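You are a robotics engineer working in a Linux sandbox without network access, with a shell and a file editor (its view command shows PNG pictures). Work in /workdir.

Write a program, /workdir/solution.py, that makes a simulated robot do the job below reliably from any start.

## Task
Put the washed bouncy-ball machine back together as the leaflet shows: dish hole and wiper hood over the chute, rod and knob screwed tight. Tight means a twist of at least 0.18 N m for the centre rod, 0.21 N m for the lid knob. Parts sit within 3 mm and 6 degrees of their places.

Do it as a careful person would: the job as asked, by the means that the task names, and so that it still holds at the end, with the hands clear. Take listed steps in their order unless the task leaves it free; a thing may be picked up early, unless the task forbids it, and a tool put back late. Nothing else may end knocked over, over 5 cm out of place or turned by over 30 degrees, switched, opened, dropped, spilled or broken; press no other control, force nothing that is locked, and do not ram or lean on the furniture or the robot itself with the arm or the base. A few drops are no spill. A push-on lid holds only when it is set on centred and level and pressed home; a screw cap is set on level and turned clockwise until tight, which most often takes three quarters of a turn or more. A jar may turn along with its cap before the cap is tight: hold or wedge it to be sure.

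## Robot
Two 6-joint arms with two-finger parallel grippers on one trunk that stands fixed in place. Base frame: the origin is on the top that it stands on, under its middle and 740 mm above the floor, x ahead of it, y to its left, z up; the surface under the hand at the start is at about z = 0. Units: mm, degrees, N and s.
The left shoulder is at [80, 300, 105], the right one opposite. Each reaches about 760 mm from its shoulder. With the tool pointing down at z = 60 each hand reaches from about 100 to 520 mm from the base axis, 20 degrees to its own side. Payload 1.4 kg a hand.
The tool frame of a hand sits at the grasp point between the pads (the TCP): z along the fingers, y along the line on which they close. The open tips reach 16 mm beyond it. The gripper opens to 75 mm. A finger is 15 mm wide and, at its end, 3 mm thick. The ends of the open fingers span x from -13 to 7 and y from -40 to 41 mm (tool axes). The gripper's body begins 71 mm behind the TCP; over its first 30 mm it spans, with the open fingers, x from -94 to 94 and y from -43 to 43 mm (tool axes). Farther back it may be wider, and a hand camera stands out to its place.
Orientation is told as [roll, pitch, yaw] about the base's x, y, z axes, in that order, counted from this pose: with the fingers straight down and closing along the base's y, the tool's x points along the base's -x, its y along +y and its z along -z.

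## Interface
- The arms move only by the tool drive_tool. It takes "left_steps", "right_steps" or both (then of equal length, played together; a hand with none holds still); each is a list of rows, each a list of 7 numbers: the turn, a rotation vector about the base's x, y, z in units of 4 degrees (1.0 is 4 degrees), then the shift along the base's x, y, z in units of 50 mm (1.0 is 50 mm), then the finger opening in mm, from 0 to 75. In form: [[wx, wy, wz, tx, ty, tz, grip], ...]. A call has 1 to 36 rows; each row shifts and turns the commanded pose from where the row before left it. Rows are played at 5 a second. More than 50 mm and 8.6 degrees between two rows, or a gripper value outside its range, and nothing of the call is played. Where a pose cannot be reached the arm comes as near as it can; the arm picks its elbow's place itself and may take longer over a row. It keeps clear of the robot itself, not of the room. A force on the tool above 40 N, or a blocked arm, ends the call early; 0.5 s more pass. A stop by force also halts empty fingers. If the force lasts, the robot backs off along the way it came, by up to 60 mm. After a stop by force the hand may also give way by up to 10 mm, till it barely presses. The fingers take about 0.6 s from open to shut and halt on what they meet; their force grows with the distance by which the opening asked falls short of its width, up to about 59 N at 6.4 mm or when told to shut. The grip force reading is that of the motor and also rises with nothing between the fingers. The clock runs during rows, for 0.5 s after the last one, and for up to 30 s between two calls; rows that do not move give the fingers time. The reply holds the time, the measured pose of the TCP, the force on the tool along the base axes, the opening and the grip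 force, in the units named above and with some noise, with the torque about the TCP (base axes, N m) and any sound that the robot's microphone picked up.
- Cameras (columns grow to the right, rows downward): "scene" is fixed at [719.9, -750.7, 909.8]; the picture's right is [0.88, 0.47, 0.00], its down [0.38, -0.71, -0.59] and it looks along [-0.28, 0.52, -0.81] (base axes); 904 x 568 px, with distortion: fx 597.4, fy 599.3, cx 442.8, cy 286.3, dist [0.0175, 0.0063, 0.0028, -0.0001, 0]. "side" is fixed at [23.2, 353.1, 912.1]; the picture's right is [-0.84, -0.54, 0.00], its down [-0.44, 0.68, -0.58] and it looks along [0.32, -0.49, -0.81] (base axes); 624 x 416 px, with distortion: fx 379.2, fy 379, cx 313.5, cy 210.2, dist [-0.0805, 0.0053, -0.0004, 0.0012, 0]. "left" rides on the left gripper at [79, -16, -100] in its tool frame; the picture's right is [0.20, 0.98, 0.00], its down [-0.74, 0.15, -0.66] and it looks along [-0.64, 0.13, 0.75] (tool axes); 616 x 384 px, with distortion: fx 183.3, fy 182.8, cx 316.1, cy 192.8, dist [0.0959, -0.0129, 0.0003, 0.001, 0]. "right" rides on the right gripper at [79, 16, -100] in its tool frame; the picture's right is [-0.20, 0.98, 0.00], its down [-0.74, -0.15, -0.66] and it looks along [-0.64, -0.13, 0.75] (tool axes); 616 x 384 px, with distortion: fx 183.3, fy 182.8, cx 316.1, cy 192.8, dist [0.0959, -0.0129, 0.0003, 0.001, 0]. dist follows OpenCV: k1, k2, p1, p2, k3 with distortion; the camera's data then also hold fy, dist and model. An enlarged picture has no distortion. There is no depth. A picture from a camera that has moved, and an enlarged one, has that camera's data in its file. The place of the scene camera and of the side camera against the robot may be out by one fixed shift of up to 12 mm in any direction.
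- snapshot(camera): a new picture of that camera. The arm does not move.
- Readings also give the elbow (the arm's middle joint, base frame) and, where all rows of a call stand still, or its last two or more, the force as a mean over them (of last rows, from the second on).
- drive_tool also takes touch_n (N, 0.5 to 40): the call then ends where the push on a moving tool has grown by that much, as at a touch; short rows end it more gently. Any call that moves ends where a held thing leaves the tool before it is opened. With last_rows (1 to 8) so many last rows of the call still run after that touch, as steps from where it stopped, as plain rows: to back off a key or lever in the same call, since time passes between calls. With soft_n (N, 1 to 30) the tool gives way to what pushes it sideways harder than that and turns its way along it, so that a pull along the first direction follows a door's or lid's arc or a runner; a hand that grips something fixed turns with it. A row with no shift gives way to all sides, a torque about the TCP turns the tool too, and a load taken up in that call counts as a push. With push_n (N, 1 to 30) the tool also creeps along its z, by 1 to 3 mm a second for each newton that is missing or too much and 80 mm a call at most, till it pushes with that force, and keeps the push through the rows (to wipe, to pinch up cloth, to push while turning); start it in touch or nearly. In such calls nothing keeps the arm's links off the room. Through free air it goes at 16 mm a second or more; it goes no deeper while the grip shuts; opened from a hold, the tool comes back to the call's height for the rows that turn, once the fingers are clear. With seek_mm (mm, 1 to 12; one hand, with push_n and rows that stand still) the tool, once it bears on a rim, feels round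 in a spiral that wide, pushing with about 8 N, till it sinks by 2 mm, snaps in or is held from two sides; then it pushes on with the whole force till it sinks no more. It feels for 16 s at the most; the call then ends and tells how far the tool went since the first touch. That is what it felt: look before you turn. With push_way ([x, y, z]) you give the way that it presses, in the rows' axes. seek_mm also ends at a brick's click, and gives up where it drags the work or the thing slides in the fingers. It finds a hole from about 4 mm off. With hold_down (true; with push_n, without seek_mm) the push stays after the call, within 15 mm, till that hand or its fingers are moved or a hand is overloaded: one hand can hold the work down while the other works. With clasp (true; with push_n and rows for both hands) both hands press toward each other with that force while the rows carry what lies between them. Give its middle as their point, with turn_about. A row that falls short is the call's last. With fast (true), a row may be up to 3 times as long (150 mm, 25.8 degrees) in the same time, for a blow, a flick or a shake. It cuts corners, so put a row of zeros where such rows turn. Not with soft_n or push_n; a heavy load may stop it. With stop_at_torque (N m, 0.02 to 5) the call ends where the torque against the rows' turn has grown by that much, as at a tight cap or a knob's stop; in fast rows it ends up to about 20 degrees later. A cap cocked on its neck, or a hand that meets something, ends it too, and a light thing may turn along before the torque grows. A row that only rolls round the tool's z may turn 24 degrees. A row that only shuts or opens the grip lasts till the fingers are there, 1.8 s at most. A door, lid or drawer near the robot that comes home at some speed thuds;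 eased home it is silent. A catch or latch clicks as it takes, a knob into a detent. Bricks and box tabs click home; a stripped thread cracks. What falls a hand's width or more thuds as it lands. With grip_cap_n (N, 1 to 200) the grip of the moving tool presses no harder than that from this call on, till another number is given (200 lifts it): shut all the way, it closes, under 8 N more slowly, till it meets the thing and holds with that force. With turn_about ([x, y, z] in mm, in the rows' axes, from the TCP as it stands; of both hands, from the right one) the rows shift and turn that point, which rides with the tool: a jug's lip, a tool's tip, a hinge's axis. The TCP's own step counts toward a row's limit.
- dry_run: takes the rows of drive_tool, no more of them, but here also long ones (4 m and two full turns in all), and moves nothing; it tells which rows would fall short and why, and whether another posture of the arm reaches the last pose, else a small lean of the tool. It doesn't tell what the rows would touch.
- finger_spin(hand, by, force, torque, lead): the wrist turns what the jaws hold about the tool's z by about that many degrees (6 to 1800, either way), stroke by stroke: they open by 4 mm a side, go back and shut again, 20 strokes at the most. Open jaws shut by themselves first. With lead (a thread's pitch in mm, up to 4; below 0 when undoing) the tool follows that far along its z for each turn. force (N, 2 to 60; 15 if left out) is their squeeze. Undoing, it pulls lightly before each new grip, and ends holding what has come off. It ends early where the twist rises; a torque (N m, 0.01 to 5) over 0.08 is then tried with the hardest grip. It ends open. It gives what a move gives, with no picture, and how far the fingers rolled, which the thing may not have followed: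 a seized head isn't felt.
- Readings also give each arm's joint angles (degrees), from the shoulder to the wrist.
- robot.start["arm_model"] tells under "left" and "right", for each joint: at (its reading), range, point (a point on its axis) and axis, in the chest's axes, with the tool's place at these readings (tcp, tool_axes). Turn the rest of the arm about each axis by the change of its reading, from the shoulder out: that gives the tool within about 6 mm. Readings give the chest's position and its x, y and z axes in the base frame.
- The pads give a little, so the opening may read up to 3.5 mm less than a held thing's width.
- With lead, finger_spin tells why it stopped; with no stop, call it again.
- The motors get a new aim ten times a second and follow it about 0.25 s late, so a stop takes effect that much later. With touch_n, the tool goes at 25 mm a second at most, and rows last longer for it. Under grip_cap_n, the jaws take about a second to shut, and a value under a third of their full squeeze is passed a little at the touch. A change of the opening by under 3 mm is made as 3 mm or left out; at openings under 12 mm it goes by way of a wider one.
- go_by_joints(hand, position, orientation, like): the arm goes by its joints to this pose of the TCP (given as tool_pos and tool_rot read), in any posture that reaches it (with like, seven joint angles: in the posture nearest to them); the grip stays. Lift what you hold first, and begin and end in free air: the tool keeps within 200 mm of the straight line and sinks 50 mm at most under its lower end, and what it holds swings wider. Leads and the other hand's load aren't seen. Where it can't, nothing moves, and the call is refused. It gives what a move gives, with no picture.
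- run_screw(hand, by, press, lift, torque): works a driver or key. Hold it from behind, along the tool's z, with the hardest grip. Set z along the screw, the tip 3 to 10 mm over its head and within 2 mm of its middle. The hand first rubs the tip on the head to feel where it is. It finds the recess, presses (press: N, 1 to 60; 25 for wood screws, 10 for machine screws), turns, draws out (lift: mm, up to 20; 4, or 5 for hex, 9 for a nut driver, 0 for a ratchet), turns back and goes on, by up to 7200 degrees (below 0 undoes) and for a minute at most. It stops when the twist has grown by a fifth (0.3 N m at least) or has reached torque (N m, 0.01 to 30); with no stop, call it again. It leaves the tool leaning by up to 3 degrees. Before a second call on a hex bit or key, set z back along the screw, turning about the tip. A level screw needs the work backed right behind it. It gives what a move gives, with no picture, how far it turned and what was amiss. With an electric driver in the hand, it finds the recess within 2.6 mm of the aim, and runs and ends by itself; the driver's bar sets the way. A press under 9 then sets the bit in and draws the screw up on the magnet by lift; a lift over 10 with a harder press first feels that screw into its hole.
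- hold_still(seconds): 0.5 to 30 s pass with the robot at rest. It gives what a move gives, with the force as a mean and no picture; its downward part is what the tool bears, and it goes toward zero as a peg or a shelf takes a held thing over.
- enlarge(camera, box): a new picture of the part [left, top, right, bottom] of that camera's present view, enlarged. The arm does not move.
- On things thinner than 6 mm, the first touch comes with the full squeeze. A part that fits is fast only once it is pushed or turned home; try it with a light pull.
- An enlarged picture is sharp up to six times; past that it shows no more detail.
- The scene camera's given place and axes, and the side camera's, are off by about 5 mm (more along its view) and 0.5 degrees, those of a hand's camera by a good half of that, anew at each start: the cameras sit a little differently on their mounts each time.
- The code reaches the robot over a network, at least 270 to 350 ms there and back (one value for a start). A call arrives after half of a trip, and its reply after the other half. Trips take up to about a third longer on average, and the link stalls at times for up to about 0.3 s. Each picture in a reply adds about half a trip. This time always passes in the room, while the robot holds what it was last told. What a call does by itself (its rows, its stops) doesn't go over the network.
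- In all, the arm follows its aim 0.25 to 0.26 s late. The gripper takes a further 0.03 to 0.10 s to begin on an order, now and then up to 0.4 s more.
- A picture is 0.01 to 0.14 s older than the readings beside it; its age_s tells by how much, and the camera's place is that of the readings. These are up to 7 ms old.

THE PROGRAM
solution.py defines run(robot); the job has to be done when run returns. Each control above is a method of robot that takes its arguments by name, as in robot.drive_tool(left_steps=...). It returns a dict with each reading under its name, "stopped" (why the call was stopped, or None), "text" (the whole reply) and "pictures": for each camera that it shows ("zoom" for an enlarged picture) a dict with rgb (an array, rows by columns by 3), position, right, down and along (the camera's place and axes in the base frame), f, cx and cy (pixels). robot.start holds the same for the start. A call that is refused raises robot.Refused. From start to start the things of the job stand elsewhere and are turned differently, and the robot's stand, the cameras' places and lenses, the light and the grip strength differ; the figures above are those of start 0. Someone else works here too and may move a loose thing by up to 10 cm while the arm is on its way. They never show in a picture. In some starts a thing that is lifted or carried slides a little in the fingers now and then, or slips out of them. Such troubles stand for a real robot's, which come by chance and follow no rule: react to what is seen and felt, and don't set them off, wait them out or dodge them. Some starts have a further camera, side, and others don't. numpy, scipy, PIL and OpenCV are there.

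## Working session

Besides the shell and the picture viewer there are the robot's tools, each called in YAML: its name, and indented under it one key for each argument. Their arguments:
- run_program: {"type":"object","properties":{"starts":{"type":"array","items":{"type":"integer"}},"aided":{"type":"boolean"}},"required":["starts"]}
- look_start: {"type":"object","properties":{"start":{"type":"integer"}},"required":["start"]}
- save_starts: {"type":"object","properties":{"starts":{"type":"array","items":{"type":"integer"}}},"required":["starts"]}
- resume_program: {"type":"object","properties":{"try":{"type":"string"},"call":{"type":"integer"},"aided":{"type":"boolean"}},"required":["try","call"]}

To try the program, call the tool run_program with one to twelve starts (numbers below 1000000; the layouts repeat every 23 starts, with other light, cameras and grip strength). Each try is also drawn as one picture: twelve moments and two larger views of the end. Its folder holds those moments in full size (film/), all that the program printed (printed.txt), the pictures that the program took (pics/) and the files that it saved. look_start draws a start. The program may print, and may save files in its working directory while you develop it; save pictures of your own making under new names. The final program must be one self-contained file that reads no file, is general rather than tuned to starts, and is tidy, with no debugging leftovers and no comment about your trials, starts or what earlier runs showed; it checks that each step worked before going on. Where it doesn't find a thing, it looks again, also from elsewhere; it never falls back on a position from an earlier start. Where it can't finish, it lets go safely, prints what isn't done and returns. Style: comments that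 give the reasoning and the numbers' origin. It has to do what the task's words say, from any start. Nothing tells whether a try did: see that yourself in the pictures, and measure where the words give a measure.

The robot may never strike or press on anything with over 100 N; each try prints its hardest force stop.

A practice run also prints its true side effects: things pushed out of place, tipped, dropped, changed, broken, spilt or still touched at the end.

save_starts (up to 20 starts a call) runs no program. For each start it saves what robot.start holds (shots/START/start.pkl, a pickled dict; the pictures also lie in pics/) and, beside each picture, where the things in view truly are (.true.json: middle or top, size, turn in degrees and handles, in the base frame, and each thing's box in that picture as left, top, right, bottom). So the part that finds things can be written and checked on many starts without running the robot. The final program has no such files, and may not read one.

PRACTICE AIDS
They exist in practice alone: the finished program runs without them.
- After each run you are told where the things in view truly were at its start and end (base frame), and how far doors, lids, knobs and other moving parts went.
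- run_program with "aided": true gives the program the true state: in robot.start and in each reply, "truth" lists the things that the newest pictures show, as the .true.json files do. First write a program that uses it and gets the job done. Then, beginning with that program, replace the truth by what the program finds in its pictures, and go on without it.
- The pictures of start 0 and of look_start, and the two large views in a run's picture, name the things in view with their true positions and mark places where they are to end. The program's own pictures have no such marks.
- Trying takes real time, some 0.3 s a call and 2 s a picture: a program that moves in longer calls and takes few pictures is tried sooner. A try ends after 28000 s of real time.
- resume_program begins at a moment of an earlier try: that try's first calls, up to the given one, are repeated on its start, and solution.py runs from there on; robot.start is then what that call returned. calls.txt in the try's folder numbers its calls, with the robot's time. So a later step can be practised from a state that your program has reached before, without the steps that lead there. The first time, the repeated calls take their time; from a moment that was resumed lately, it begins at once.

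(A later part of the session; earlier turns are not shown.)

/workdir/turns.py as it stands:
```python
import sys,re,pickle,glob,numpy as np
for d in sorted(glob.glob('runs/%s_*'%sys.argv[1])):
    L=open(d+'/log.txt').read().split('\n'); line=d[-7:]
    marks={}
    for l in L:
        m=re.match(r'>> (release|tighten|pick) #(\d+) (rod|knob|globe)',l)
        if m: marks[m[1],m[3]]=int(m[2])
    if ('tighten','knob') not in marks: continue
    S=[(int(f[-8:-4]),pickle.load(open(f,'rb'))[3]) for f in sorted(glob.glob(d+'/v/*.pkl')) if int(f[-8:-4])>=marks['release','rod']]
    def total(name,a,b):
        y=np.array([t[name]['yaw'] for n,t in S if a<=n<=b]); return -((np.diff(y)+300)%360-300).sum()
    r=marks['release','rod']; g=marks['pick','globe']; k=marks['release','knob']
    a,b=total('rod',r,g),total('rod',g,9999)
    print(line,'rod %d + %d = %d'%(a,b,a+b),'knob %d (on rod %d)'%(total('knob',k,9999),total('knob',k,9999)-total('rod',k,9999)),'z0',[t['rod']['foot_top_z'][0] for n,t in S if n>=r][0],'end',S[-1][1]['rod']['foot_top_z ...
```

```bash
cd /workdir; cat src/jj_find.py
```

```text
# ---------------------------------------------------------------- finding things

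# Colours as ranges of log(red / green), log(blue / green) and log brightness, each counted from the
# table's in the same camera, which takes out its colour cast. Measured on known parts in many pictures.
RED, STEEL = ((0.45, 3), (-0.25, 0.2), (-3, 1)), ((-0.06, 0.19), (-0.05, 0.2), (-0.95, 1))
TABLE = ((-0.04, 0.04), (-0.04, 0.04), (-0.3, 0.3))
COLOURS = {  # in the order of the search: the plain ones first, which then hide no others
    "wheel": ((-3, -0.2), (0.35, 3), (-3, 1)),
    "jar": ((0.1, 0.5), (-4, -1.15), (-1.5, 1)),
    "leaflet": ((0.1, 0.2), (0.015, 0.11), (-0.12, 1)),
    "body": RED, "lid": RED,
    "foot": ((0.04, 0.2), (0.03, 0.2), (-2, -0.55)),
    "dish": ((0.1, 0.22), (-0.08, 0.05), (-0.4, 1)),
    "wiper": ((0.47, 1.1), (-3, -0.3), (-3, 1)),
    "cup": ((-3, -0.2), (-3, -0.15), (-3, -0.3)),
    "knob": ((0.13, 0.44), (-1.15, -0.35), (-1.1, 0)),
    "globe": ((-0.12, -0.02), (0.03, 0.15), (-0.45, 0.05)),
    "mechanism": STEEL, "chute": STEEL, "rod": STEEL,
}
FOUND = 0.5  # share of edges that a thing must show when nothing else says that it is there
LOOKS = ((-65, 40), (-25, -60), (-55, 80), (0, 80), (30, -80), (55, 40))  # first and last joint: they cover the table
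UNSURE = spread(0.03, 30, 100, 0.1)  # upright on the table, but anywhere


@functools.lru_cache(None)
def core(name):
    """Points inside the coloured part of a thing; of the jar that is the lid alone."""
    shape = SHAPES[name]
    X = np.random.default_rng(0).uniform(shape.low, shape.high, (12000, 3))
    return X[(shape.distance(X) < 0) & (X[:, 2] > (110 if name == "jar" else 0))][:50]


def whole_turn(name):
    """Degrees after which a thing looks the same again."""
    return 360 // (PARTS[name].fold if name in PARTS else ROUND if name == "jar" else 1)


def spun(name, T, yaw):
    return twisted(T, np.r_[UP * yaw, 0, 0, 0], apply(T, SHAPES[name].middle))


def first(items):
    return items[0]


def sample(field, uv):
    flat_uv = uv.reshape(-1, uv.shape[-2], 2).astype(np.float32)
    values = [cv2.remap(field, flat_uv[i:i + 30000], None, cv2.INTER_NEAREST) for i in range(0, len(flat_uv), 30000)]
    return np.vstack(values).reshape(uv.shape[:-1])


class Finder(Scout):
    def __init__(self, robot):
        super().__init__(robot)
        self.green = {}  # for each camera: how many pixels of table it was taken from, and the table's colour
        self.lead = {}  # for each part: by how much its way round has fitted better than any other

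    def tints(self, view):
        """Each pixel's colour, counted from the table's, and which pixels the robot leaves free."""
        level = np.log(view.smooth - 13)
        tints = np.dstack([level[..., 0] - level[..., 1], level[..., 2] - level[..., 1], level.mean(-1)])
        uv = np.stack(np.meshgrid(*[np.arange(2, n, 4) for n in view.size]), -1)
        X = view.on_level(uv, 0)
        free = ~behind_balls(X.reshape(-1, 3), view.T[:3, 3], view.arms + [0, 0, 0, 3]).reshape(X.shape[:2])
        # Right before the robot, nearly all that is greenish is table.
        some = tints[2::4, 2::4]
        green = some[free & (np.abs(X[..., :2] - [330, 0]) < [200, 330]).all(-1) & (np.abs(some[..., :2].sum(-1) + 0.3) < 0.12)]
        if len(green) > self.green.get(view.camera, (30,))[0]:
            self.green[view.camera] = len(green), np.median(green, 0)
        free = cv2.resize(free.astype(np.uint8), tuple(view.size), interpolation=cv2.INTER_NEAREST)
        return tints - self.green.get(view.camera, (0, np.inf))[1], free

    def colour_maps(self, view, group):
        """What each pixel says for being inside a thing, and for being just outside it; 0 where it is hidden."""
        tints, free = self.tints(view)
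        for name, shape in self.belief.shapes.items():
            for solid in shape.solids * (name not in group):
                uv, depth = view.project(apply(self.belief.pose(name), solid.tris.reshape(-1, 3)))
                if depth.min() > 5:
                    hull = cv2.convexHull(np.round(uv).astype(np.int32))
                    cv2.polylines(cv2.fillConvexPoly(free, hull, 0), [hull], True, 0, 3)
        within = lambda ranges: cv2.inRange(tints, *zip(*np.array(ranges, float).tolist())) > 0
        table = within(TABLE)
        mine = np.any([within(COLOURS[n]) for n in group], 0) & ~table
        if group == ["leaflet"]:  # its print counts as paper
            paper = mine.astype(np.uint8) * free
            for outline in cv2.findContours(paper, cv2.RETR_EXTERNAL, cv2.CHAIN_APPROX_SIMPLE)[0]:
                cv2.fillConvexPoly(paper, cv2.convexHull(outline), 1)
            mine = (paper > 0) & ~table
        return np.float32(free * (2.0 * mine - 1)), np.float32(free * (1.0 * table - mine))

    def likely_places(self, view, name):
        """Poses on the table at which a picture shows a thing's colour in its outline, and table round it."""
        group = self.group(name)
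        inside, outside = self.colour_maps(view, group)
        inner = np.vstack([core(name)] + [apply(self.belief.value[n], core(n)) for n in group[1:]])[::len(group)]
        corners = self.envelope(name)
        corners = corners[::len(corners) // 48 + 1]
        step = np.clip(np.ptp(corners[:, :2], axis=0).max() / 12, 4, 20)
        P = np.stack(np.meshgrid(np.arange(-100, 900, step), np.arange(-800, 800, step), [0.0]), -1).reshape(-1, 1, 3)
        P = P[(sample(inside, view.project(P + inner[:12] * [0.3, 0.3, 1])[0]) > 0).mean(1) > 0.15]
        if len(P) == 0:
            return []
        ways, scores = unit(ring(4, 0)[0][:, :2]), []
        yaws = range(0, whole_turn(name), 30 if step < 20 else 15)
        for yaw in yaws:
            uv, depth = view.project(P + apply(flat(0, 0, 0, yaw), corners))
            rim = np.take_along_axis(uv, np.einsum("nik,jk->nji", uv, ways).argmax(-1)[..., None], 1)
            rim += ways * (2 + 1.2 * step * view.f / depth.mean(1))[:, None, None]
            rim = np.concatenate([rim, (rim + np.roll(rim, 1, 1)) / 2], 1)
            within = sample(inside, view.project(P + apply(flat(0, 0, 0, yaw), inner))[0])
            beside = sample(outside, rim).mean(1)
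            # The leaflet faces the robot; other tables have leaflets too, but they are not green.
            facing = unit(P[:, 0]) @ flat(0, 0, 0, yaw)[:3, 1] > 0.3 if name == "leaflet" else True
            scores.append((within.mean(1) + beside) * (beside > 0.05) * facing)
        scores, places = np.array(scores), []
        while scores.max() > 0.3 and len(places) < 3:
            k, i = np.unravel_index(scores.argmax(), scores.shape)
            places.append(flat(*P[i, 0], yaws[k]))
            scores[:, np.linalg.norm(P[:, 0] - P[i, 0], axis=1) < 30 + 6 * step] = 0
        return places

    def placed(self, name, T):
        belief = self.belief.copy()
        belief.add(name, T, UNSURE)
        belief.shapes[name] = SHAPES[name]
        return belief

    def try_out(self, view, name, guess):
        """The score and the belief after fitting a thing afresh from a guess."""
        belief = self.placed(name, guess)
        # A guess tells in which direction the thing lies from the camera, but hardly how far off.
        ray = guess[:3, 3] - belief.pose(view.camera)[:3, 3]
        cov = spread(5, 5, 2, 2) + block_diag(np.zeros((3, 3)), 0.01 * np.outer(ray, ray))
        belief.learn(Tie(name, view.camera, belief.pose(name, view.camera), cov))
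        trial, scores, _ = self.judge(belief, view, self.group(name))
        # A few edges fit anywhere, so a good part of the thing has to be in sight.
        return scores.get(name, 0) * min(1, trial.in_view(view, self.group(name)) / 0.6), trial

    def quarters(self, view, name, T):
        """Fits of a part at T and turned by quarters; some show their way round only by a hole or a slot."""
        yaws = range(0, whole_turn(name) if name in PARTS else 1, 90)
        return [self.try_out(view, name, spun(name, T, yaw)) for yaw in yaws]

    def identify(self, view, name, T, reach):
        """Tries a thing every way round within reach of T. The best fit: its score and its belief."""
        grid = np.linspace(-reach, reach, 21)
        shifts, guesses = np.stack(np.meshgrid(grid, grid, [0.0]), -1).reshape(-1, 1, 3), []
        for yaw in range(0, whole_turn(name), 15) if name != "leaflet" else range(-12, 13, 3):
            guess = spun(name, T, yaw)
            X, normal = self.placed(name, guess).lines(view, self.group(name))
            if len(X) > 20:
                px = view.f / np.median(view.project(X)[1])
                scores = view.agreement(X + shifts, normal, max(reach / 10, 0.035 * SHAPES[name].radius) * px)
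                guesses.append((-scores.max(), yaw, shifted(guess, shifts[scores.argmax(), 0])))
        fits = {}
        for _, yaw, guess in sorted(guesses, key=lambda guess: guess[:2]):
            if len(fits) < 3 and all(abs(wrap(yaw - other, whole_turn(name))) > 25 for other in fits):
                fits[yaw] = self.try_out(view, name, guess)
        best = max(fits.values(), key=first, default=(0, None))
        return max([best] + self.quarters(view, name, best[1].pose(name)), key=first) if best[0] > 0.35 else best

    def spot(self, camera, names):
        """Looks for these things with one camera. Returns those that it didn't find."""
        whole, missing = self.photo(camera), list(names)
        # The things that are known tell how the camera truly stands; the plainest go first.
        known = sorted(set(self.loose()) - set(names), key=lambda n: (
            -self.belief.in_view(whole, [n]) * min(SHAPES[n].radius, 70) * (n in PARTS and n != "globe"), n))
        self.see(whole, [n for name in known for n in self.group(name)])
        for name in names:
            for T in self.likely_places(self.masked(whole), name) if name in missing else []:
                corners, reach = self.envelope(name), 12 + 0.15 * SHAPES[name].radius
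                X = apply(T, ring(np.hypot(*corners[:, :2].T).max() + reach, 0)[0])
                view = self.photo(camera, np.vstack([X, X + UP * corners[:, 2].max()]))
                # Parts of one colour are told apart by their edges.
                score, belief, best = max(((*self.identify(self.masked(view), n, T, reach), n)
                                           for n in missing if COLOURS[n] == COLOURS[name]), key=first)
                if score > FOUND + 0.18 * (best == "leaflet"):  # its long edges fit even when it is slid along them
                    self.belief, self.lead[best] = belief, 0.0
                    missing.remove(best)
                if name not in missing:
                    break
        return missing

    def vantages(self, side=None):
        """Yields the cameras as they stand, and again each time that a free arm has gone to another look."""
        yield from self.cameras(side)
        for count, look in enumerate(LOOKS):
            for side, mate in (SIDES, SIDES[::-1]):
                with contextlib.suppress(Trouble):
                    if not self.holds(side):
                        if not self.holds(mate):
                            self.park(mate)
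                        self.rise(side)
                        self.travel(side, folded(side, *look, PEERING), wary=True)
                        yield from self.cameras(side)[:3 if count < 2 else 1]

    def survey(self):
        """Finds everything. The first looks are taken anyway, since they teach how each arm is bent."""
        self.wake()
        for side in SIDES:
            self.look(side, [side])
        missing, looks = list(COLOURS), 0
        for camera in self.vantages():
            looks += camera in SIDES
            if missing or camera in SIDES:
                missing = self.spot(camera, missing)
            if not missing and looks >= 4:
                break
        lost = [name for name in missing if name in PARTS]
        if lost:
            raise Trouble("can't find the " + ", ".join(lost))
        self.note_table()

    def find(self, side, name):
        for camera in self.vantages(side):
            if not self.spot(camera, [name]):
                return
        raise Trouble("can't find the " + name)

    def confirm(self, side, name):
        """Is the thing where it is thought to be? Asks one camera after the other."""
        group = self.group(name)
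        for camera in self.cameras(side):
            if self.in_sight(camera, name) > 0.35:
                view = self.photo(camera, self.around(group, camera))
                there = self.see(view, group)[group[0]]
                if there and len(group) == 1:
                    self.check_way_round(view, name)
                if there is not None:
                    return there
        return None

    def check_way_round(self, view, name):
        """Keeps count of how much better a part fits as it is than turned by quarters, and turns it if it doesn't."""
        if whole_turn(name) > 90 and self.lead.get(name, 1) < 0.1:
            fits = self.quarters(view, name, self.belief.pose(name))
            score, belief = max(fits[1:], key=first)
            self.lead[name] += fits[0][0] - score
            if self.lead[name] < -0.005:
                self.belief, self.lead[name] = belief, -self.lead[name]

    def look_round(self, side, name, near):
        """Checks a thing and those near a point, and finds again what isn't there. Moved, if any is elsewhere."""
        names = [n for n in self.loose() if n in PARTS and (n == name or norm((self.belief.pose(n)[:3, 3] - near)[:2]) < 330)]
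        before = {n: self.belief.pose(n) for n in names}
        doubtful = [n for n in names if n == name and self.confirm(side, n) is False]
        if not doubtful and set(names) - {name}:
            there = self.see(self.photo(side), [n for n in names for n in self.group(n)], keep=False)
            doubtful = [n for n in names if n != name and there[n] is False and self.confirm(side, n) is False]
        for n in doubtful:
            self.find(side, n)
        for n in names:
            moved = twist_to(before[n], self.belief.pose(n))
            if norm(moved[3:]) > 12 or abs(moved[2]) > 10:
                raise Moved(n)

    def approach(self, side, goal, name):
        """Crosses high over the table, makes sure that nothing has moved, and only then goes down."""
        target = self.belief.pose(name)[:3, 3] if name else goal()[:3, 3] * [1, 1, 0]
        lookout = self.above(side, goal(), target)
        self.rise(side)
        if lookout is not None:
            self.travel(side, lookout, wary=True)
        self.look_round(side, name, target)
        self.park(SIDES[side == "left"])
        self.travel(side, self.joints(side, goal()))
```

```bash
cd /workdir; sed -n 1,290p src/k_job.py
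```

```text
# ---------------------------------------------------------------- the job

DETOUR = 4  # setting a part down on the way counts as much as a few awkward grasps
HOP = 7  # mm; a short step sticks in the joints' friction, but a hop and a slow descent don't
EASY = 22  # what all the carries cost at the least


class Stuck(Trouble):
    """There is no way to do a step from where things stand."""


class Job(Finder):
    def __init__(self, robot):
        super().__init__(robot)
        self.shunned = {}  # extra cost of grasps that have failed
        self.tight = []  # the screws that are done
        self.turned = {name: 0.0 for name, part in PARTS.items() if part.tight}  # degrees by which the hand has turned each screw
        self.rehearsed = None  # where the foot stood when it was last found good enough

    # ---- planning

    def stand(self, part, T, things, **way):
        space = functools.lru_cache(None)(lambda side, opening: Space(self.belief.linkage(side), things, opening))
        return Stand(part, T, {side: self.belief.linkage(side) for side in SIDES}, space, **way)

    def seat_stand(self, part, foot, things):
        return self.stand(part, foot @ part.seat, things, lift=part.over, sweep=FIRST_TURN if part.tight else 0, opening="loose")

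    def lift_for(self, part):
        """How far a part has to go straight up from where it is to come free."""
        at = self.belief.pose(part.name, "foot")[:3, 3] - part.seat[:3, 3]
        top = part.over - at[2] if norm(at[:2]) < 40 else LIFT - self.belief.pose(part.name)[2, 3]
        return max(top, 5.0)

    def grasp_costs(self, part):
        return {side: np.array([g.cost + self.shunned.get((part.name, side, i), 0) for i, g in enumerate(part.grasps)])
                for side in SIDES}

    def take_off(self, part, things):
        """Where a part stands (None if it is in the hand), and what each grasp has cost once it is lifted."""
        own = self.grasp_costs(part)
        if self.held:
            return None, {side: np.where((np.arange(len(own[side])) == self.held.g) & self.holds(side), own[side], np.inf)
                          for side in SIDES}
        here = self.stand(part, self.belief.pose(part.name), things, lift=self.lift_for(part))
        return here, {side: own[side] + cost for side, cost in here.costs().items()}

    def plan(self, part):
        """The next carry: to the seat, or first to a spot on the table from where that is easier."""
        things = self.things([part.name])
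        here, before = self.take_off(part, things)
        seat = self.seat_stand(part, self.belief.pose("foot"), things)
        best, end = seat.choose(before), seat
        limit = best[0] - DETOUR if best else np.inf
        if limit > 0:
            own, ways = self.grasp_costs(part), []
            after = {side: own[side] + cost for side, cost in seat.costs().items()}
            for cost, T in self.free_spots(part, things):
                spot = self.stand(part, T, things)
                bound = sum(min((c[side] + spot.least(side)).min() for side in SIDES) for c in (before, after))
                ways.append((cost + bound, cost, spot))
            for bound, cost, spot in sorted(ways, key=first)[:120]:
                if bound >= limit - 0.3:
                    break
                there = spot.choose(before, limit - cost)
                onward = there and spot.choose(after, limit - cost - there[0])
                if onward:
                    limit = cost + there[0] + onward[0]
                    best, end = (limit + DETOUR, *there[1:]), spot
        if best is None:
            raise Stuck("no grasp reaches both the %s and its seat" % part.name)
        return Leg(part, *best, here and here.place(*best[1:]), end.place(*best[1:]), None if end is seat else end.T)

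    def to_come(self):
        return [part for part in PARTS.values() if part.name not in self.machine]

    def rehearse(self, foot, limit=np.inf):
        """What the carries to come would cost with the foot at that pose, played through on a copy up to a limit."""
        twin, total = copy.copy(self), 0.0
        twin.belief, twin.machine, twin.held = self.belief.copy(), list(self.machine), None
        twin.belief.value["foot"] = foot
        for part in self.to_come():
            try:
                total += twin.plan(part).cost
            except Stuck:
                total += 100
            if total > limit:
                break
            twin.belief.add(part.name, raised(part.seat, -part.thread), np.eye(6), "foot")
            twin.machine.append(part.name)
        return total

    def plan_foot(self):
        """A carry of the foot to where its seats are much easier to reach, or None."""
        part, limit = PARTS["foot"], self.rehearse(self.belief.pose("foot")) - 3 * DETOUR
        if limit < EASY:
            return None
        things, ways, best = self.things(self.machine), [], None
        here, before = self.take_off(part, self.things(["foot"]))
        for cost, T in self.free_spots(part, things):
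            spot = self.stand(part, T, things)
            there = spot.choose(before)
            if there:
                cost += there[0] + norm(T[:3, 3] - here.T[:3, 3]) / 100
                # The seats beside the post and the highest one are the hard ones.
                for hard in (PARTS["globe"], PARTS["chute"], PARTS["mechanism"]):
                    way = self.seat_stand(hard, T, {**things, "foot": (part.shape, T, 0)}).choose(self.grasp_costs(hard))
                    cost += way[0] if way else 30
                ways.append((cost, Leg(part, *there, here.place(*there[1:]), spot.place(*there[1:]), T)))
        level = lambda leg: Space(self.belief.linkage(leg.side), things, leg.grasp.width,
                                  load=(part.shape, inv(leg.grasp.T))).level_way(here.T, leg.spot) is not None
        for leg in itertools.islice(filter(level, (leg for _, leg in sorted(ways, key=first))), 6):
            cost = leg.cost + self.rehearse(leg.spot, limit - leg.cost)
            if cost < limit:
                limit, best = cost, leg
        return best

    def plan_screw(self, part):
        """The grip for turning a screw, and the longest stroke that it allows. On a thin shaft the pads would slip."""
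        thick = np.array([g.width > 20 for g in part.grasps])
        own = {side: np.where(thick, cost, np.inf) for side, cost in self.grasp_costs(part).items()}
        T, ways = raised(self.belief.pose("foot") @ part.seat, -part.thread), []
        for sweep in (120, 90, 65, 45, 30):
            stand = self.stand(part, T, self.things([part.name]), lift=part.thread + HOP, sweep=sweep)
            best = stand.choose(own)
            if best:
                ways.append((best[0] + 200 / sweep, Leg(part, *best, stand.place(*best[1:]), sweep=sweep)))
        if not ways:
            raise Stuck("no grip can turn the " + part.name)
        return min(ways, key=first)[1]

    def plan_aside(self):
        """The easiest way to set down what is in the hand."""
        part, best = self.held.part, None
        things = self.things(self.group(part.name))
        before = self.take_off(part, things)[1]
        for cost, T in self.free_spots(part, things):
            spot, cost = self.stand(part, T, things), cost + norm((T - self.belief.pose(part.name))[:2, 3]) / 200
            there = spot.choose(before, best.cost - cost if best else np.inf)
            if there:
                best = Leg(part, cost + there[0], *there[1:], None, spot.place(*there[1:]), T)
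        if best is None:
            raise Stuck("no room to set down the " + part.name)
        return best

    def next_leg(self):
        """What to do next, in the leaflet's order; None when all is done."""
        if self.held and self.held.name == "foot":
            return self.plan_aside()
        foot = self.belief.pose("foot")
        # With the body on it, the machine is too heavy for a hand.
        if not self.held and "body" not in self.machine and (self.rehearsed is None or norm(twist_to(self.rehearsed, foot)) > 20):
            leg = self.plan_foot()
            if leg:
                return leg
            self.rehearsed = foot
        for part in PARTS.values():
            if part.name not in self.machine:
                try:
                    return self.plan(part)
                except Stuck:
                    if not self.held:
                        raise
                    return self.plan_aside()
            if part.tight and part.name not in self.tight:
                return self.plan_screw(part)
        return None

    def free_spots(self, part, things):
        """(cost, pose) of places to set a part down: between where things stood, so surely on the table."""
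        grid = np.stack(np.meshgrid(np.arange(-12, 700, 12), np.arange(-588, 589, 12), [10.0]), -1)
        room = 80 - self.table.distance(grid)
        for shape, T, pad in {**FIXTURES, **things}.values():
            room = np.minimum(room, Hull(apply(T, shape.corners) * [1, 1, 100] - 100 * UP).distance(grid) - pad)
        rim = part.shape.corners[ConvexHull(part.shape.corners[:, :2]).vertices]
        rim = np.vstack([rim + t * (np.roll(rim, 1, 0) - rim) for t in np.arange(0, 1, 4 / max(len(rim) * 0.5, 16))])
        within_reach = (np.abs(grid - [340, 0, 0]) < [222, 450, 20]).all(-1)
        X, spots = grid[within_reach & (self.table.distance(grid) < 0) & (room > -part.shape.low[:2].max())] * [1, 1, 0], []
        for yaw in range(0, 360 // part.fold, 30) if len(X) else ():
            under = (X[:, None] + np.vstack([[0, 0, 0], apply(flat(0, 0, 0, yaw), rim)]) - grid[0, 0, 0])[..., :2] / 12
            gap = cv2.remap(np.float32(room[..., 0]), np.float32(under), None, cv2.INTER_LINEAR).min(1)
            while gap.max() > 8:
                i = gap.argmax()
                spots.append((max(0, 30 - gap[i]) / 15, flat(*X[i], yaw)))
                gap[np.linalg.norm(X - X[i], axis=1) < 60] = 0
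        return spots

    # ---- picking up and setting down

    def line_up(self, side, goal, look, within, slack=2):
        """Looks and corrects till the tool is at goal(), within that many mm and degrees, and slack more in height."""
        for attempt in range(6):
            look()
            miss = twist_to(self.belief.pose(side), goal())
            if max(norm(miss[:3]), norm(miss[3:5]), abs(miss[5]) - slack) < within + 0.35 * attempt:
                return
            self.glide(side, raised(goal(), HOP), goal(), pace=4)
        raise Trouble("the %s hand can't be lined up" % side)

    def pick(self, leg):
        part, name, side, grasp = leg.part, leg.name, leg.side, leg.grasp
        tool = lambda share: self.belief.pose(name) @ leg.take @ grasp.off(share)

        def look():
            if self.look(side, [name])[name] is False:
                raise Trouble("lost sight of the " + name)

        self.grip[side] = grasp.wide
        self.approach(side, lambda: tool(1), name)
        self.line_up(side, lambda: tool(1), look, 2.0)
        self.glide(side, tool(0), pace=5)
        self.line_up(side, lambda: tool(0), look, 1.6)
        self.set_grip(side, 0)
        if not grasp.width - 4.5 < self.width(side) < grasp.width + 2.5:
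            self.set_grip(side, grasp.wide)
            raise Trouble("missed the " + name)
        self.held, way, lift = leg, [self.belief.pose(side)], self.lift_for(part)
        self.belief.add(name, inv(grasp.T), np.diag(np.square([1.5, 2.5, 2.5, 1.5, 0.6, 1.5])), side)
        # A part that was pushed right up to one of the robot's pillars is drawn clear of it first.
        for _, T, _ in FIXTURES.values():
            X = (apply(self.belief.pose(name), part.shape.pts) - T[:3, 3]) * [1, 1, 0]
            short = PILLAR + 6 - np.linalg.norm(X, axis=1).min()
            if short > 0:
                way.append(shifted(way[0], short * unit(X.mean(0)) + 3 * UP))
        self.glide(side, *way, raised(way[-1], lift))
        self.look(side, [name])

    def let_go(self, opening):
        """Hands the part's weight over to what it stands on, so that the hand doesn't spring up, and opens."""
        side, self.held = self.held.side, None
        self.glide(side, self.belief.pose(side), free=False)
        self.set_grip(side, opening)

    def withdraw(self, leg):
        self.glide(leg.side, self.belief.pose(leg.side) @ inv(leg.grasp.T) @ leg.grasp.off(1), pace=6)

    def put_down(self, leg):
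        name, side = leg.name, leg.side
        tool = lambda h: raised(leg.spot, h) @ leg.put @ inv(self.belief.value[name])
        # The foot is so heavy that it would swing in the fingers if it were tilted on the way.
        level = self.space(side, self.width(side)).level_way(self.belief.pose(name), leg.spot) if name == "foot" else None
        if level is None:
            self.approach(side, lambda: tool(LIFT), None)
        elif self.move(side, [level]):
            raise Trouble("the %s hand was stopped with the foot" % side)
        self.look(side, [name])
        self.glide(side, tool(LIFT), tool(14))
        self.lower(leg, tool, 14, -12)
        T = self.belief.pose(name)
        self.let_go(leg.grasp.wide)
        self.belief.add(name, flat(*T[:2, 3], 0, yaw_of(T)), spread(0.03, 3, 5, 0.1))
        self.withdraw(leg)
        self.look(side, self.group(name))

    # ---- putting in

    def height(self, leg, tool):
        """How far the held part is above where tool(0) would put it."""
        part = self.belief.value[leg.name]
        return ((self.belief.pose(leg.side) - tool(0)) @ part)[2, 3]

    def lower(self, leg, tool, start, end):
        """Goes down in short steps, since a soft wrist slides off what it is pressed on. Tells if it got there."""
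        for h in np.linspace(start, end, int(np.ceil((start - end) / 4.5)) + 1)[1:]:
            self.move(leg.side, [self.joints(leg.side, np.array([tool(h + 2), tool(h)]))], free=False)
            if self.height(leg, tool) > h + 5:
                return False
        return True

    def sway(self, leg, T, radius, sink):
        """Circles round the tool pose T, pressing straight down just so hard that a free part would sink that far."""
        side, part = leg.side, self.belief.value[leg.name]
        q = self.joints(side, T)
        soft = ((self.aim_for(side, q) - self.aim_for(side, q, 1.0)) @ part)[2, 3]
        t = np.arange(1, 25) / 24
        size, a = np.sin(np.pi * t), 6 * np.pi * t
        way = [twisted(T, s * np.array([0, 0, 1.5 * np.sin(0.6 * b), radius * np.cos(b), radius * np.sin(b), 0]), (T @ part)[:3, 3])
               for s, b in zip(size, a)]
        self.move(side, [[q, q], self.joints(side, np.array(way))], free=False, press=min(sink / soft, leg.part.weight + 4))

    def watch(self, leg, h, slip):
        """A look at the held part and the machine, either of which may have slipped by about that much."""
        belief, name = self.belief, leg.name
        belief.blur(name, spread(slip, slip, 0.7 * slip, 0.7 * slip))
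        belief.blur("foot", spread(0.05, slip, slip, 0.05))
        seat = belief.pose("foot") @ leg.part.seat
        X = np.vstack([self.around([name], leg.side), apply(seat, leg.part.shape.corners),
                       *(seat[:3, 3] + d for d in np.vstack([np.eye(3), -np.eye(3)]) * 45)])
```

```bash
cd /workdir; sed -n 290,540p src/k_job.py; cat prog_full.py; cat dbg.py | head -120
```

```text
                       *(seat[:3, 3] + d for d in np.vstack([np.eye(3), -np.eye(3)]) * 45)])
        there = self.look(leg.side, [name] + self.machine, X)
        if there["foot"] is False or there[name] is False:
            raise Trouble("lost sight of the " + (name if there["foot"] else "machine"))

    def insert(self, leg):
        part, name, side = leg.part, leg.name, leg.side
        seat = lambda h: self.belief.pose("foot") @ raised(part.seat, h) @ leg.put
        tool = lambda h: seat(h) @ inv(self.belief.value[name])
        self.approach(side, lambda: tool(part.over), "foot")
        self.watch(leg, part.over, 1.0)
        self.glide(side, tool(part.over))
        for attempt in range(4):
            h = part.gates[0] + 5
            self.glide(side, tool(h + HOP), tool(h), pace=6)
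            self.line_up(side, lambda: tool(h), lambda: self.watch(leg, h, 0.3), 0.7)
            for goal in [gate + 5 for gate in part.gates[1:]] + [-3]:
                while not self.lower(leg, tool, h, goal) and self.height(leg, tool) > 2:
                    h = self.height(leg, tool)
                    self.sway(leg, tool(h), 3.5, 8)
                    if self.height(leg, tool) > h - 2:
                        break
                    h = self.height(leg, tool)
                h = self.height(leg, tool)
                if h > goal + 6:
                    break
                if goal < 0:
                    self.sway(leg, tool(max(h, 0)), 1.5, 14)
                self.watch(leg, h, 0.6)
            miss = twist_to(seat(0), self.belief.pose(name))
            if norm(miss[3:5]) < 2.5 and abs(miss[5]) < 2 and norm(miss[:3]) < 3.5:
                return miss
            self.glide(side, raised(self.belief.pose(side), 6), tool(part.gates[0] + 14), pace=5, free=False)
            self.watch(leg, h, 1.5)
        raise Trouble("the %s doesn't go in" % name)

    def swing(self, side, T, axis, start, end, **options):
        """Turns the tool pose T clockwise about an upright axis, from one angle to the other."""
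        angles = start + (end - start) * ease(int(abs(end - start) / 4) + 3)
        return self.move(side, [self.joints(side, np.array([twisted(T, np.r_[-a * UP, 0, 0, 0], axis) for a in angles]))],
                         free=False, **options)

    def release(self, leg):
        part, name, side = leg.part, leg.name, leg.side
        if part.tight:
            self.swing(side, self.belief.pose(side), self.belief.pose(name)[:3, 3], 0, FIRST_TURN, press=part.weight + 1)
            self.turned[name] = FIRST_TURN
        self.belief.attach(name, "foot")
        self.let_go(leg.grasp.loose)
        self.belief.blur(name, spread(1.2, 1.5, 0.8, 1))
        self.machine.append(name)
        self.withdraw(leg)
        self.rise(side, name)
        for camera in self.cameras(side):
            view = self.photo(camera, self.around(self.machine, camera))
            if self.see(view, self.machine)[name]:
                if name == "wheel":
                    self.check_roll(view, name)
                if self.seated(part):
                    return
        self.machine.remove(name)
        self.belief.attach(name, None)
        raise Trouble("the %s didn't stay in its place" % name)

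    def check_roll(self, view, name):
        """A round part may have rolled in the fingers unseen, which only its holes tell."""
        fits = []
        for yaw in range(-45, 46, 15):
            guess = self.belief.copy()
            guess.value[name] = guess.value[name] @ flat(0, 0, 0, yaw)
            guess.blur(name, spread(0.1, 6, 0.1, 0.1))
            trial, scores, _ = self.judge(guess, view, self.machine)
            fits.append((scores.get(name, 0) + 0.04 * (yaw == 0), trial))
        self.belief = max(fits, key=first)[1]

    def seated(self, part):
        """Is it within the task's 3 mm and 6 degrees, with something to spare for the error of looking?"""
        miss = twist_to(part.seat, self.belief.pose(part.name, "foot"))
        return (norm(miss[3:5]) < 2.5 and abs(miss[5]) < 2.2 and norm(miss[:2]) < 3.5
                and (part.fold == ROUND or abs(wrap(yaw_of(self.belief.pose(part.name, "foot")), 360 / part.fold)) < 5))

    # ---- screwing

    def stroke(self, side, T, axis, sweep, step, idle=0.0):
        """Turns clockwise from T in steps. The twist (N m) after each, less what the joints' friction reads."""
        marks, width, twists = np.linspace(0, sweep, -(-sweep // step) + 1), self.width(side), []
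        for start, end in zip(marks, marks[1:]):
            # From about 0.7 N m on, the whole machine would turn on the table.
            stopped = self.swing(side, T, axis, start, end, stop_at_torque=0.6)
            wrench = self.wrench(side)
            twists.append(wrench[2] + np.cross(T[:3, 3] - axis, wrench[3:])[2] / 1000 - idle)
            # Pads that slide round a tight screw walk off it by and by.
            if stopped or self.width(side) < width - 1.2 or sum(np.array(twists) > 0.1) >= 4:
                break
        return twists

    def swing_back(self, side, T, axis):
        """Takes the open hand back round the axis to T, by a hop, since it would sag on a level way."""
        angle = yaw_of(self.belief.pose(side) @ inv(T))
        way = [twisted(T, np.r_[UP * angle * (1 - t), UP * HOP * min(1, 3 * t)], axis) for t in ease(int(abs(angle) / 4) + 3)]
        down = [raised(T, HOP * (1 - t)) for t in ease(5)]
        if self.move(side, [self.joints(side, np.array(poses)) for poses in (way, down)]):
            raise Trouble("the %s hand was stopped beside the screw" % side)

    def tighten(self, leg):
        """Turns a screw down with the hardest grip, till it stands and the pads slide round it."""
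        part, name, side, grasp, sweep = leg.part, leg.name, leg.side, leg.grasp, leg.sweep
        left = lambda: max(self.belief.value[name][2, 3] - part.seat[2, 3] + part.thread, 0)
        axis = lambda: apply(self.belief.pose("foot"), [*self.belief.value[name][:2, 3], part.seat[2, 3] - part.thread + left()])
        tool = lambda share=0: pose(self.belief.pose("foot")[:3, :3], axis()) @ leg.take @ grasp.off(share)

        def look():
            self.belief.blur(name, spread(0.05, 0, 0.05, 0.4))
            self.belief.blur("foot", spread(0.02, 0.5, 0.3, 0.02))
            if self.look(side, self.machine, axis() + 70 * np.vstack([np.eye(3), -np.eye(3)]))["foot"] is False:
                raise Trouble("lost sight of the machine")

        self.grip[side] = grasp.wide
        self.approach(side, lambda: tool(1), "foot")
        self.line_up(side, lambda: tool(1), look, 2.0)
        self.glide(side, tool(), pace=5)
        self.line_up(side, tool, look, 1.5, slack=0)
        idle, twists = np.mean(self.stroke(side, tool(), axis(), sweep, 15)), []
        for _ in range(0, int(360 * (part.thread / PITCH + 5)), min(sweep, 60)):
            self.swing_back(side, tool(), axis())
            self.line_up(side, tool, look, 1.5, slack=0)
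            self.set_grip(side, 0)
            if abs(self.width(side) - grasp.width) > 4:
                raise Trouble("missed the " + name)
            # In the thread's last turn the twist is read more often.
            last = self.turned[name] > 360 * (part.thread / PITCH - 1) or left() < 0.5
            twists += self.stroke(side, tool(), axis(), sweep, 15 if last else 60, idle)
            self.turned[name] += yaw_of(tool() @ inv(self.belief.pose(side)))
            self.set_grip(side, grasp.wide)
            # The readings scatter, and at rest they fall short of the twist in the move; a free run reads 0.04.
            recent = np.sort(twists[-16:])
            if (self.turned[name] > 360 * (part.thread / PITCH + 0.5) and len(recent) == 16
                    and recent[3] > 0.6 * part.tight and recent[-3] > part.tight):
                print("The %s holds a twist of %.2f N m." % (name, recent[-3]))
                self.tight.append(name)
                self.swing_back(side, tool(), axis())
                return self.withdraw(leg)
        raise Trouble("the %s doesn't get tight" % name)

    # ---- the steps, and what to do after a mishap

    def back_out(self, leg):
        """Takes the hand, with its load if it still has one, away from what it was working on."""
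        name, side = leg.name, leg.side
        if self.held and self.width(side) < max(0.7, leg.grasp.width - 5):
            self.held = None
            self.forget(name)
        if self.held:
            self.glide(side, raised(self.belief.pose(side), self.lift_for(leg.part)), pace=5, free=False)
        else:
            if self.grip[side] == 0:
                self.set_grip(side, leg.grasp.loose)
            if self.space(side, self.grip[side]).gap(self.belief.q[side]) < 15:
                self.withdraw(leg)

    def fell_in(self, side, part):
        """A part that was lost right over its seat may lie in it or on its rim. Tells if it does."""
        name, T = part.name, self.belief.pose(part.name, "foot")
        for camera in self.cameras(side) if norm((T - part.seat)[:2, 3]) < 25 else []:
            view, fits = self.photo(camera, self.around(self.machine, camera) + UP * part.shape.high[2] / 2), []
            for h in (0, *part.gates):
                guess = self.placed(name, np.eye(4))
                guess.add(name, flat(*part.seat[:2, 3], part.seat[2, 3] + h, yaw_of(T)), spread(3, 4, 3, 3), "foot")
                trial, scores, _ = self.judge(guess, view, self.machine + [name])
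                fits.append((scores.get(name, 0), trial))
            score, belief = max(fits, key=first)
            if score > FOUND + 0.1:  # the seat's own edges may pass for some of the part's
                self.belief = belief
                if self.seated(part):
                    self.machine.append(name)
                else:
                    belief.attach(name, None)
                return True
        return False

    def recover(self, leg):
        name, side = leg.name, leg.side
        self.shunned[name, side, leg.g] = self.shunned.get((name, side, leg.g), 0) + 2
        for step in (lambda: self.back_out(leg), lambda: self.rise(side)):
            with contextlib.suppress(Trouble):
                step()
        if self.held:
            self.jolt(self.belief, name, 2)
            self.look(side, [name])
        elif name not in self.machine and not (name in self.belief.shapes and self.confirm(side, name)):
            if not self.fell_in(side, leg.part):
                self.find(side, name)
        if "foot" not in self.belief.shapes or self.belief.parent["foot"] is None and self.confirm(side, "foot") is False:
            self.find(side, "foot")

    def carry_out(self, leg):
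        self.park(SIDES[leg.side == "left"])
        if leg.sweep:
            return self.tighten(leg)
        if not self.held:
            self.pick(leg)
        self.held = leg
        if leg.spot is not None:
            return self.put_down(leg)
        self.insert(leg)
        self.release(leg)

    def assemble(self):
        mishaps = dict.fromkeys(PARTS, 0)
        for leg in iter(self.next_leg, None):
            try:
                self.carry_out(leg)
                mishaps[leg.name] += 0.5  # so that setting down and picking up can't go on for ever
            except Moved:
                mishaps[leg.name] += 0.5
            except Trouble:
                mishaps[leg.name] += 1
                self.recover(leg)
            if mishaps[leg.name] > 10:
                raise Trouble("the %s doesn't get to its place" % leg.name)

    def clear_off(self):
        """Sets down what is still in the hand, and takes both hands away."""
        for _ in range(3):
            with contextlib.suppress(Trouble):
                if self.held:
                    self.carry_out(self.plan_aside())
        for side in SIDES:
            with contextlib.suppress(Trouble):
                self.park(side)


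def run(robot):
    job = Job(robot)
    try:
        job.survey()
        job.assemble()
    except Trouble as trouble:
        print("Stopped:", trouble)
    job.clear_off()
    undone = [part.name for part in PARTS.values() if part.name not in (job.tight if part.tight else job.machine)]
    print("Not done: " + ", ".join(undone) if undone else "The machine is together, with rod and knob tight.")
_spot = Finder.spot
def spot(self, camera, names):
    t0 = time.process_time(); n0 = self.robot.n
    missing = _spot(self, camera, names)
    log('>> spot #%d-%d %s %.0fs' % (n0, self.robot.n, camera, time.process_time() - t0), 'missing', [m[:4] for m in missing],
        '| found', '; '.join(n[:4] + ' ' + (true_err(self, n, True)) for n in names if n not in missing))
    return missing
Finder.spot = spot
_next = Job.next_leg
def next_leg(self):
    save_state(self, '%04d' % self.robot.n); t0 = time.process_time()
    leg = _next(self)
    if leg: log('== LEG #%d' % self.robot.n, leg.name, leg.side, 'g', leg.g, 'lean', leg.grasp.lean, 'low', leg.grasp.low, 'w', leg.grasp.width, 'cost %.1f' % leg.cost,
        'sweep %d' % leg.sweep if leg.sweep else 'seat' if leg.spot is None else np.r_[leg.spot[:2, 3], yaw_of(leg.spot)].round(), '%.0fs' % (time.process_time() - t0))
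    return leg
Job.next_leg = next_leg
_survey = Job.survey
def survey(self):
    _survey(self)
    log('== SURVEY', '; '.join(n[:4] + ' ' + true_err(self, n, True) for n in self.loose() if n in SHAPES))
Job.survey = survey
_run = run
def run(robot):
    SAVE['views'] = START >= 0
    try: _run(Spy(robot))
    except Exception:
        log(traceback.format_exc()); print('ERR', traceback.format_exc().split('\n')[-2][-100:])
# ---- debugging wrapper (never part of the final program)
import pickle, time, traceback, os
np.set_printoptions(precision=2, suppress=True, linewidth=200)
LOG = open('log.txt', 'w')
def log(*a):
    print(*a, file=LOG, flush=True)
class Spy:
    def __init__(self, robot, n=0):
        self._r, self.n, self.truth, self.start, self.t = robot, n, {}, robot.start, 0
        self.Refused = robot.Refused
        self._note(robot.start)
    def _note(self, r):
        for t in r.get('truth', []): self.truth[NAMES.get(t['name'], t['name'])] = dict(t, n=self.n)
        self.t = r.get('t', self.t)
    def __getattr__(self, k):
        f = getattr(self._r, k)
        def g(**kw):
            r = f(**kw); self.n += 1; self._note(r)
            if k != 'enlarge':
                s = 'left' if 'left_steps' in kw or kw.get('hand') == 'left' else 'right'
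                log('  #%d t%.0f %s %s n%d %s' % (self.n, self.t, k[:4], s[0], len(kw.get(s + '_steps', ())), {a: b for a, b in kw.items() if 'steps' not in a} or ''),
                    r.get(s + '_tool_pos'), 'F', r.get(s + '_force'), 'M', r.get(s + '_wrist_torque'), 'w', r.get(s + '_width'), r.get('stopped') or '', r.get('sound') or '')
                extra = [l for l in r['text'].split('\n') if l.strip() and not l.startswith(('left_', 'right_', 'chest', 't:', 'truth')) and 'joints allow' not in l and 'every row is in' not in l]
                if extra: log('     TEXT', ' | '.join(extra)[:400])
            return r
        return g
def true_err(job, n, old=False):
    t = job.robot.truth.get(n)
    if t is None or (t['n'] != job.robot.n and not old) or n not in SHAPES: return ''
    T = job.belief.pose(n); c = apply(T, SHAPES[n].middle)
    return 'err%s yaw%.1f tilt%.1f/%.1f' % (np.round(c - t['centre'], 1), wrap(yaw_of(T) - t['yaw'], 360 / PARTS[n].fold if n in PARTS else 360), tilt_of(T), t.get('tilt', 0))
def true_seat(job, n):
    t, f = job.robot.truth.get(n), job.robot.truth.get('foot')
    if t is None or f is None: return ''
    F = truth_pose(f); S = F @ raised(PARTS[n].seat, -PARTS[n].thread * (n in job.machine))
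    d = F[:3, :3].T @ (np.array(t['centre']) - apply(S, SHAPES[n].middle))
    return 'TRUE %s yaw %.0f tilt %.0f (#%d)' % (np.round(d, 1), wrap(t['yaw'] - f['yaw'], 360 / PARTS[n].fold), t.get('tilt', 0), t['n'])
SAVE = dict(pics=True, views=False)
_see = Scout.see
_fitted = Belief.fitted
LAST = {}
def fitted(self, views, names):
    trial, sights = _fitted(self, views, names)
    LAST.update({s.thing: (s.match, len(s.pts)) for s in sights}); return trial, sights
Belief.fitted = fitted
def see(self, v, names, *a, **k):
    before = self.belief.copy(); t0 = time.process_time(); LAST.clear()
    if SAVE['views']:
        os.makedirs('v', exist_ok=True)
        b = before.copy(); b.shapes = {n: (None if n in SHAPES else s) for n, s in b.shapes.items()}
        open('v/%04d.pkl' % self.robot.n, 'wb').write(dumb((b, [dict(vars(v), smooth=None, fields={})], names, self.robot.truth)))
    out = _see(self, v, names, *a, **k)
    wide = k.get('keep') is False
    rel = true_seat(self, self.held.name) if self.held and 'foot' in names and not wide else ''
    if rel:
        d = twist_to(self.held.part.seat @ self.held.put, self.belief.pose(self.held.name, 'foot')); rel += ' BELIEF %s' % np.round(d[[3, 4, 5, 2, 0, 1]], 1)
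    log(' see #%d %s %.1fs' % (self.robot.n, v.camera[:-4], time.process_time() - t0),
        '; '.join('%s%s %.2f/%d%s' % (n[:4], {True: '', False: '!!', None: '?'}[s], *LAST.get(n, (0, 0)), ' ' + true_err(self, n) if i < 1 and not rel and not wide else '') for i, (n, s) in enumerate(out.items()) if (not wide and (i == 0 or s is not None)) or s is False or (s and LAST[n][0] < .5)), rel)
    if SAVE['pics']:
        os.makedirs('o', exist_ok=True)
        im = np.clip(v.rgb[..., ::-1] * 1.0, 0, 255).astype(np.uint8)
        for b, col in ((before, (0, 0, 255)), (self.belief, (0, 255, 255))):
            for n in names:
                pts, _ = b.outline(v, n, 200)
                for u in v.project(apply(b.pose(n), pts))[0]:
                    cv2.circle(im, (int(u[0] * 16), int(u[1] * 16)), 9, col, -1, cv2.LINE_AA, 4)
        cv2.imwrite('o/%04d.jpg' % self.robot.n, im, [1, 85])
    return out
Scout.see = see
def traced(name):
    f = getattr(Job, name)
    def g(self, *a, **k):
        log('>> %s #%d' % (name, self.robot.n), *[getattr(x, 'name', None) or (x if isinstance(x, str) else '') for x in a])
        try: r = f(self, *a, **k)
        except Trouble as e:
            if not getattr(e, 'told', 0): log('!! TROUBLE in %s: %r' % (name, e)); e.told = 1
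            raise
        if r is not None: log('<< %s' % name, r)
        if name in ('insert', 'release', 'tighten'): log('  ', a[0].name, true_seat(self, a[0].name))
        return r
    setattr(Job, name, g)
for _n in ('pick', 'insert', 'release', 'put_down', 'tighten', 'survey', 'find', 'fell_in', 'sway', 'approach', 'recover', 'next_leg', 'clear_off'):
    if hasattr(Job, _n): traced(_n)
_play = Rig.play
def play(self, side, aims, **k):
    r = _play(self, side, aims, **k)
    if not r and SAVE.get('lag'): log('       lag', np.round(twist_to(self.aim[side], tool_of(side, self.reply)), 1))
    return r
Rig.play = play
def save_state(job, tag):
    keep = {k: v for k, v in vars(job).items() if k != 'robot'}
    if job.held: keep['held'] = copy.copy(job.held); keep['held'].part = None
    b = keep['belief'] = job.belief.copy()
    b.shapes = {n: (None if n in SHAPES else s) for n, s in b.shapes.items()}
    pickle.dump((job.robot.n, job.robot.truth, dumb(keep)), open('state_%s.pkl' % tag, 'wb'))
    log('== state %s at call %d' % (tag, job.robot.n))
class _P(pickle.Pickler):
    def reducer_override(self, o):
        if type(o).__name__ in ('Belief', 'Shape', 'Hull', 'Lathe', 'Leg', 'Grasp', 'View'): return (dict, ({'__cls': type(o).__name__, **vars(o)},))
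        return NotImplemented
def dumb(o):
    import io
    f = io.BytesIO(); _P(f).dump(o); return f.getvalue()
def undumb(o):
    if isinstance(o, dict):
        d = {k: undumb(v) for k, v in o.items()}
        if '__cls' in d:
            x = object.__new__(globals()[d.pop('__cls')]); x.__dict__.update(d); return x
        return d
    if isinstance(o, list): return [undumb(v) for v in o]
    if isinstance(o, tuple): return tuple(undumb(v) for v in o)
    return o
def load_state(robot, path):
    n, truth, keep = pickle.load(open(path, 'rb'))
    job = object.__new__(Job); job.__dict__.update(undumb(pickle.loads(keep)))
    job.belief.shapes = {n: SHAPES.get(n, s) for n, s in job.belief.shapes.items()}
    if job.held: job.held.part = PARTS[job.held.name]
    if robot is not None:
        job.robot = Spy(robot, n); job.robot.truth = {**truth, **job.robot.truth}
    return job
```

```bash
cd /workdir; grep -n "== LEG\|!! TROUBLE\|>> find\|>> spot\|>> fell" runs/025_start114/log.txt | cut -c1-170 | tail -45; python3 turns.py 025
```

```text
136:== LEG #119 body left g 32 lean 36 low 76 w 3.4 cost 1.1 seat 0s
142:!! TROUBLE in approach: Moved('body')
146:== LEG #122 body left g 49 lean 28 low 76 w 3.4 cost 5.8 [ 456.  444. -120.] 0s
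181:== LEG #149 body left g 32 lean 36 low 76 w 3.4 cost 1.1 seat 0s
237:== LEG #192 mechanism left g 44 lean 28 low 39 w 12.1 cost 6.6 [480. -12. 150.] 1s
276:== LEG #223 mechanism right g 22 lean 44 low 45.5 w 12.1 cost 1.8 seat 0s
342:== LEG #276 dish left g 192 lean 28 low 13 w 9.1 cost 4.5 seat 0s
349:>> find #280 left dish
351:>> spot #280-282 left 1s missing ['dish'] | found 
353:>> spot #282-286 scene 4s missing ['dish'] | found 
355:>> spot #286-288 side 3s missing [] | found dish err[ 3.3  4.5 -0. ] yaw-0.0 tilt0.0/0.0
356:!! TROUBLE in approach: Moved('dish')
360:== LEG #288 dish left g 57 lean 10 low 13 w 9.1 cost 5.4 [456. 444.   0.] 1s
396:== LEG #316 dish left g 220 lean 28 low 13 w 9.1 cost 1.2 seat 0s
458:== LEG #365 wheel left g 20 lean 28 low 14 w 28 cost 0.8 seat 0s
513:== LEG #407 wiper left g 5 lean 28 low 11 w 26 cost 6.9 [312. 444.  30.] 1s
519:!! TROUBLE in approach: Moved('wiper')
523:== LEG #410 wiper right g 4 lean 20 low 11 w 26 cost 6.9 [144. -72. 120.] 1s
560:== LEG #439 wiper left g 46 lean 28 low 15 w 26 cost 2.1 seat 0s
613:== LEG #479 rod left g 11 lean 36 low 25 w 8 cost 1.5 seat 0s
664:== LEG #517 rod right g 4 lean 60 low 5 w 26 cost 2.9 sweep 90 0s
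972:== LEG #818 globe left g 13 lean 52 low 82 w 4 cost 3.0 seat 0s
1027:== LEG #859 lid left g 9 lean 52 low 20.5 w 36 cost 1.6 seat 0s
1085:== LEG #904 knob left g 8 lean 44 low 7 w 31.4 cost 2.0 seat 0s
1106:!! TROUBLE in pick: Trouble('lost sight of the knob')
1115:== LEG #926 knob left g 9 lean 52 low 7 w 31.4 cost 3.3 seat 0s
1196:!! TROUBLE in insert: Trouble('lost sight of the machine')
1204:== LEG #1000 knob left g 9 lean 52 low 7 w 31.4 cost 3.6 seat 0s
1271:!! TROUBLE in insert: Trouble("the knob doesn't go in")
1280:== LEG #1062 knob left g 9 lean 52 low 7 w 31.4 cost 5.6 seat 0s
1339:!! TROUBLE in insert: Trouble("the knob doesn't go in")
1348:== LEG #1117 knob left g 9 lean 52 low 7 w 31.4 cost 7.6 seat 0s
1400:!! TROUBLE in insert: Trouble("the knob doesn't go in")
1409:== LEG #1166 knob left g 9 lean 52 low 7 w 31.4 cost 9.6 seat 0s
1473:!! TROUBLE in insert: Trouble("the knob doesn't go in")
1482:== LEG #1225 knob left g 9 lean 52 low 7 w 31.4 cost 11.6 seat 0s
1543:!! TROUBLE in insert: Trouble("the knob doesn't go in")
1552:== LEG #1282 knob left g 9 lean 52 low 7 w 31.4 cost 13.6 seat 0s
1608:!! TROUBLE in insert: Trouble("the knob doesn't go in")
1617:== LEG #1335 knob left g 9 lean 52 low 7 w 31.4 cost 15.6 seat 0s
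1663:!! TROUBLE in insert: Trouble("the knob doesn't go in")
1672:== LEG #1378 knob left g 9 lean 52 low 7 w 31.4 cost 17.6 seat 0s
1720:!! TROUBLE in insert: Trouble("the knob doesn't go in")
1729:== LEG #1423 knob left g 9 lean 52 low 7 w 31.4 cost 19.6 seat 0s
1750:!! TROUBLE in insert: Trouble("the left hand can't be lined up")
tart103 rod 2367 + 1 = 2368 knob 1462 (on rod 1461) z0 159.0 end [153.0, 269.0] [256.0, 275.0] wiper -4.0
tart104 rod 2374 + 1 = 2375 knob 1442 (on rod 1441) z0 159.0 end [153.0, 269.0] [256.0, 275.0] wiper -5.0
tart105 rod 2361 + 1 = 2362 knob 1458 (on rod 1457) z0 159.0 end [153.0, 269.0] [256.0, 275.0] wiper -4.0
tart106 rod 2365 + 0 = 2365 knob 1426 (on rod 1426) z0 159.0 end [153.0, 269.0] [256.0, 275.0] wiper -5.0
tart111 rod 2368 + 1 = 2369 knob 1446 (on rod 1445) z0 159.0 end [153.0, 269.0] [256.0, 275.0] wiper -4.0
tart113 rod 2365 + 1 = 2366 knob 1447 (on rod 1446) z0 159.0 end [153.0, 269.0] [256.0, 275.0] wiper -4.0
start92 rod 2364 + 0 = 2364 knob 1444 (on rod 1444) z0 159.0 end [153.0, 269.0] [256.0, 275.0] wiper -4.0
start99 rod 2358 + 0 = 2358 knob 1452 (on rod 1452) z0 159.0 end [153.0, 269.0] [256.0, 275.0] wiper -4.0
```

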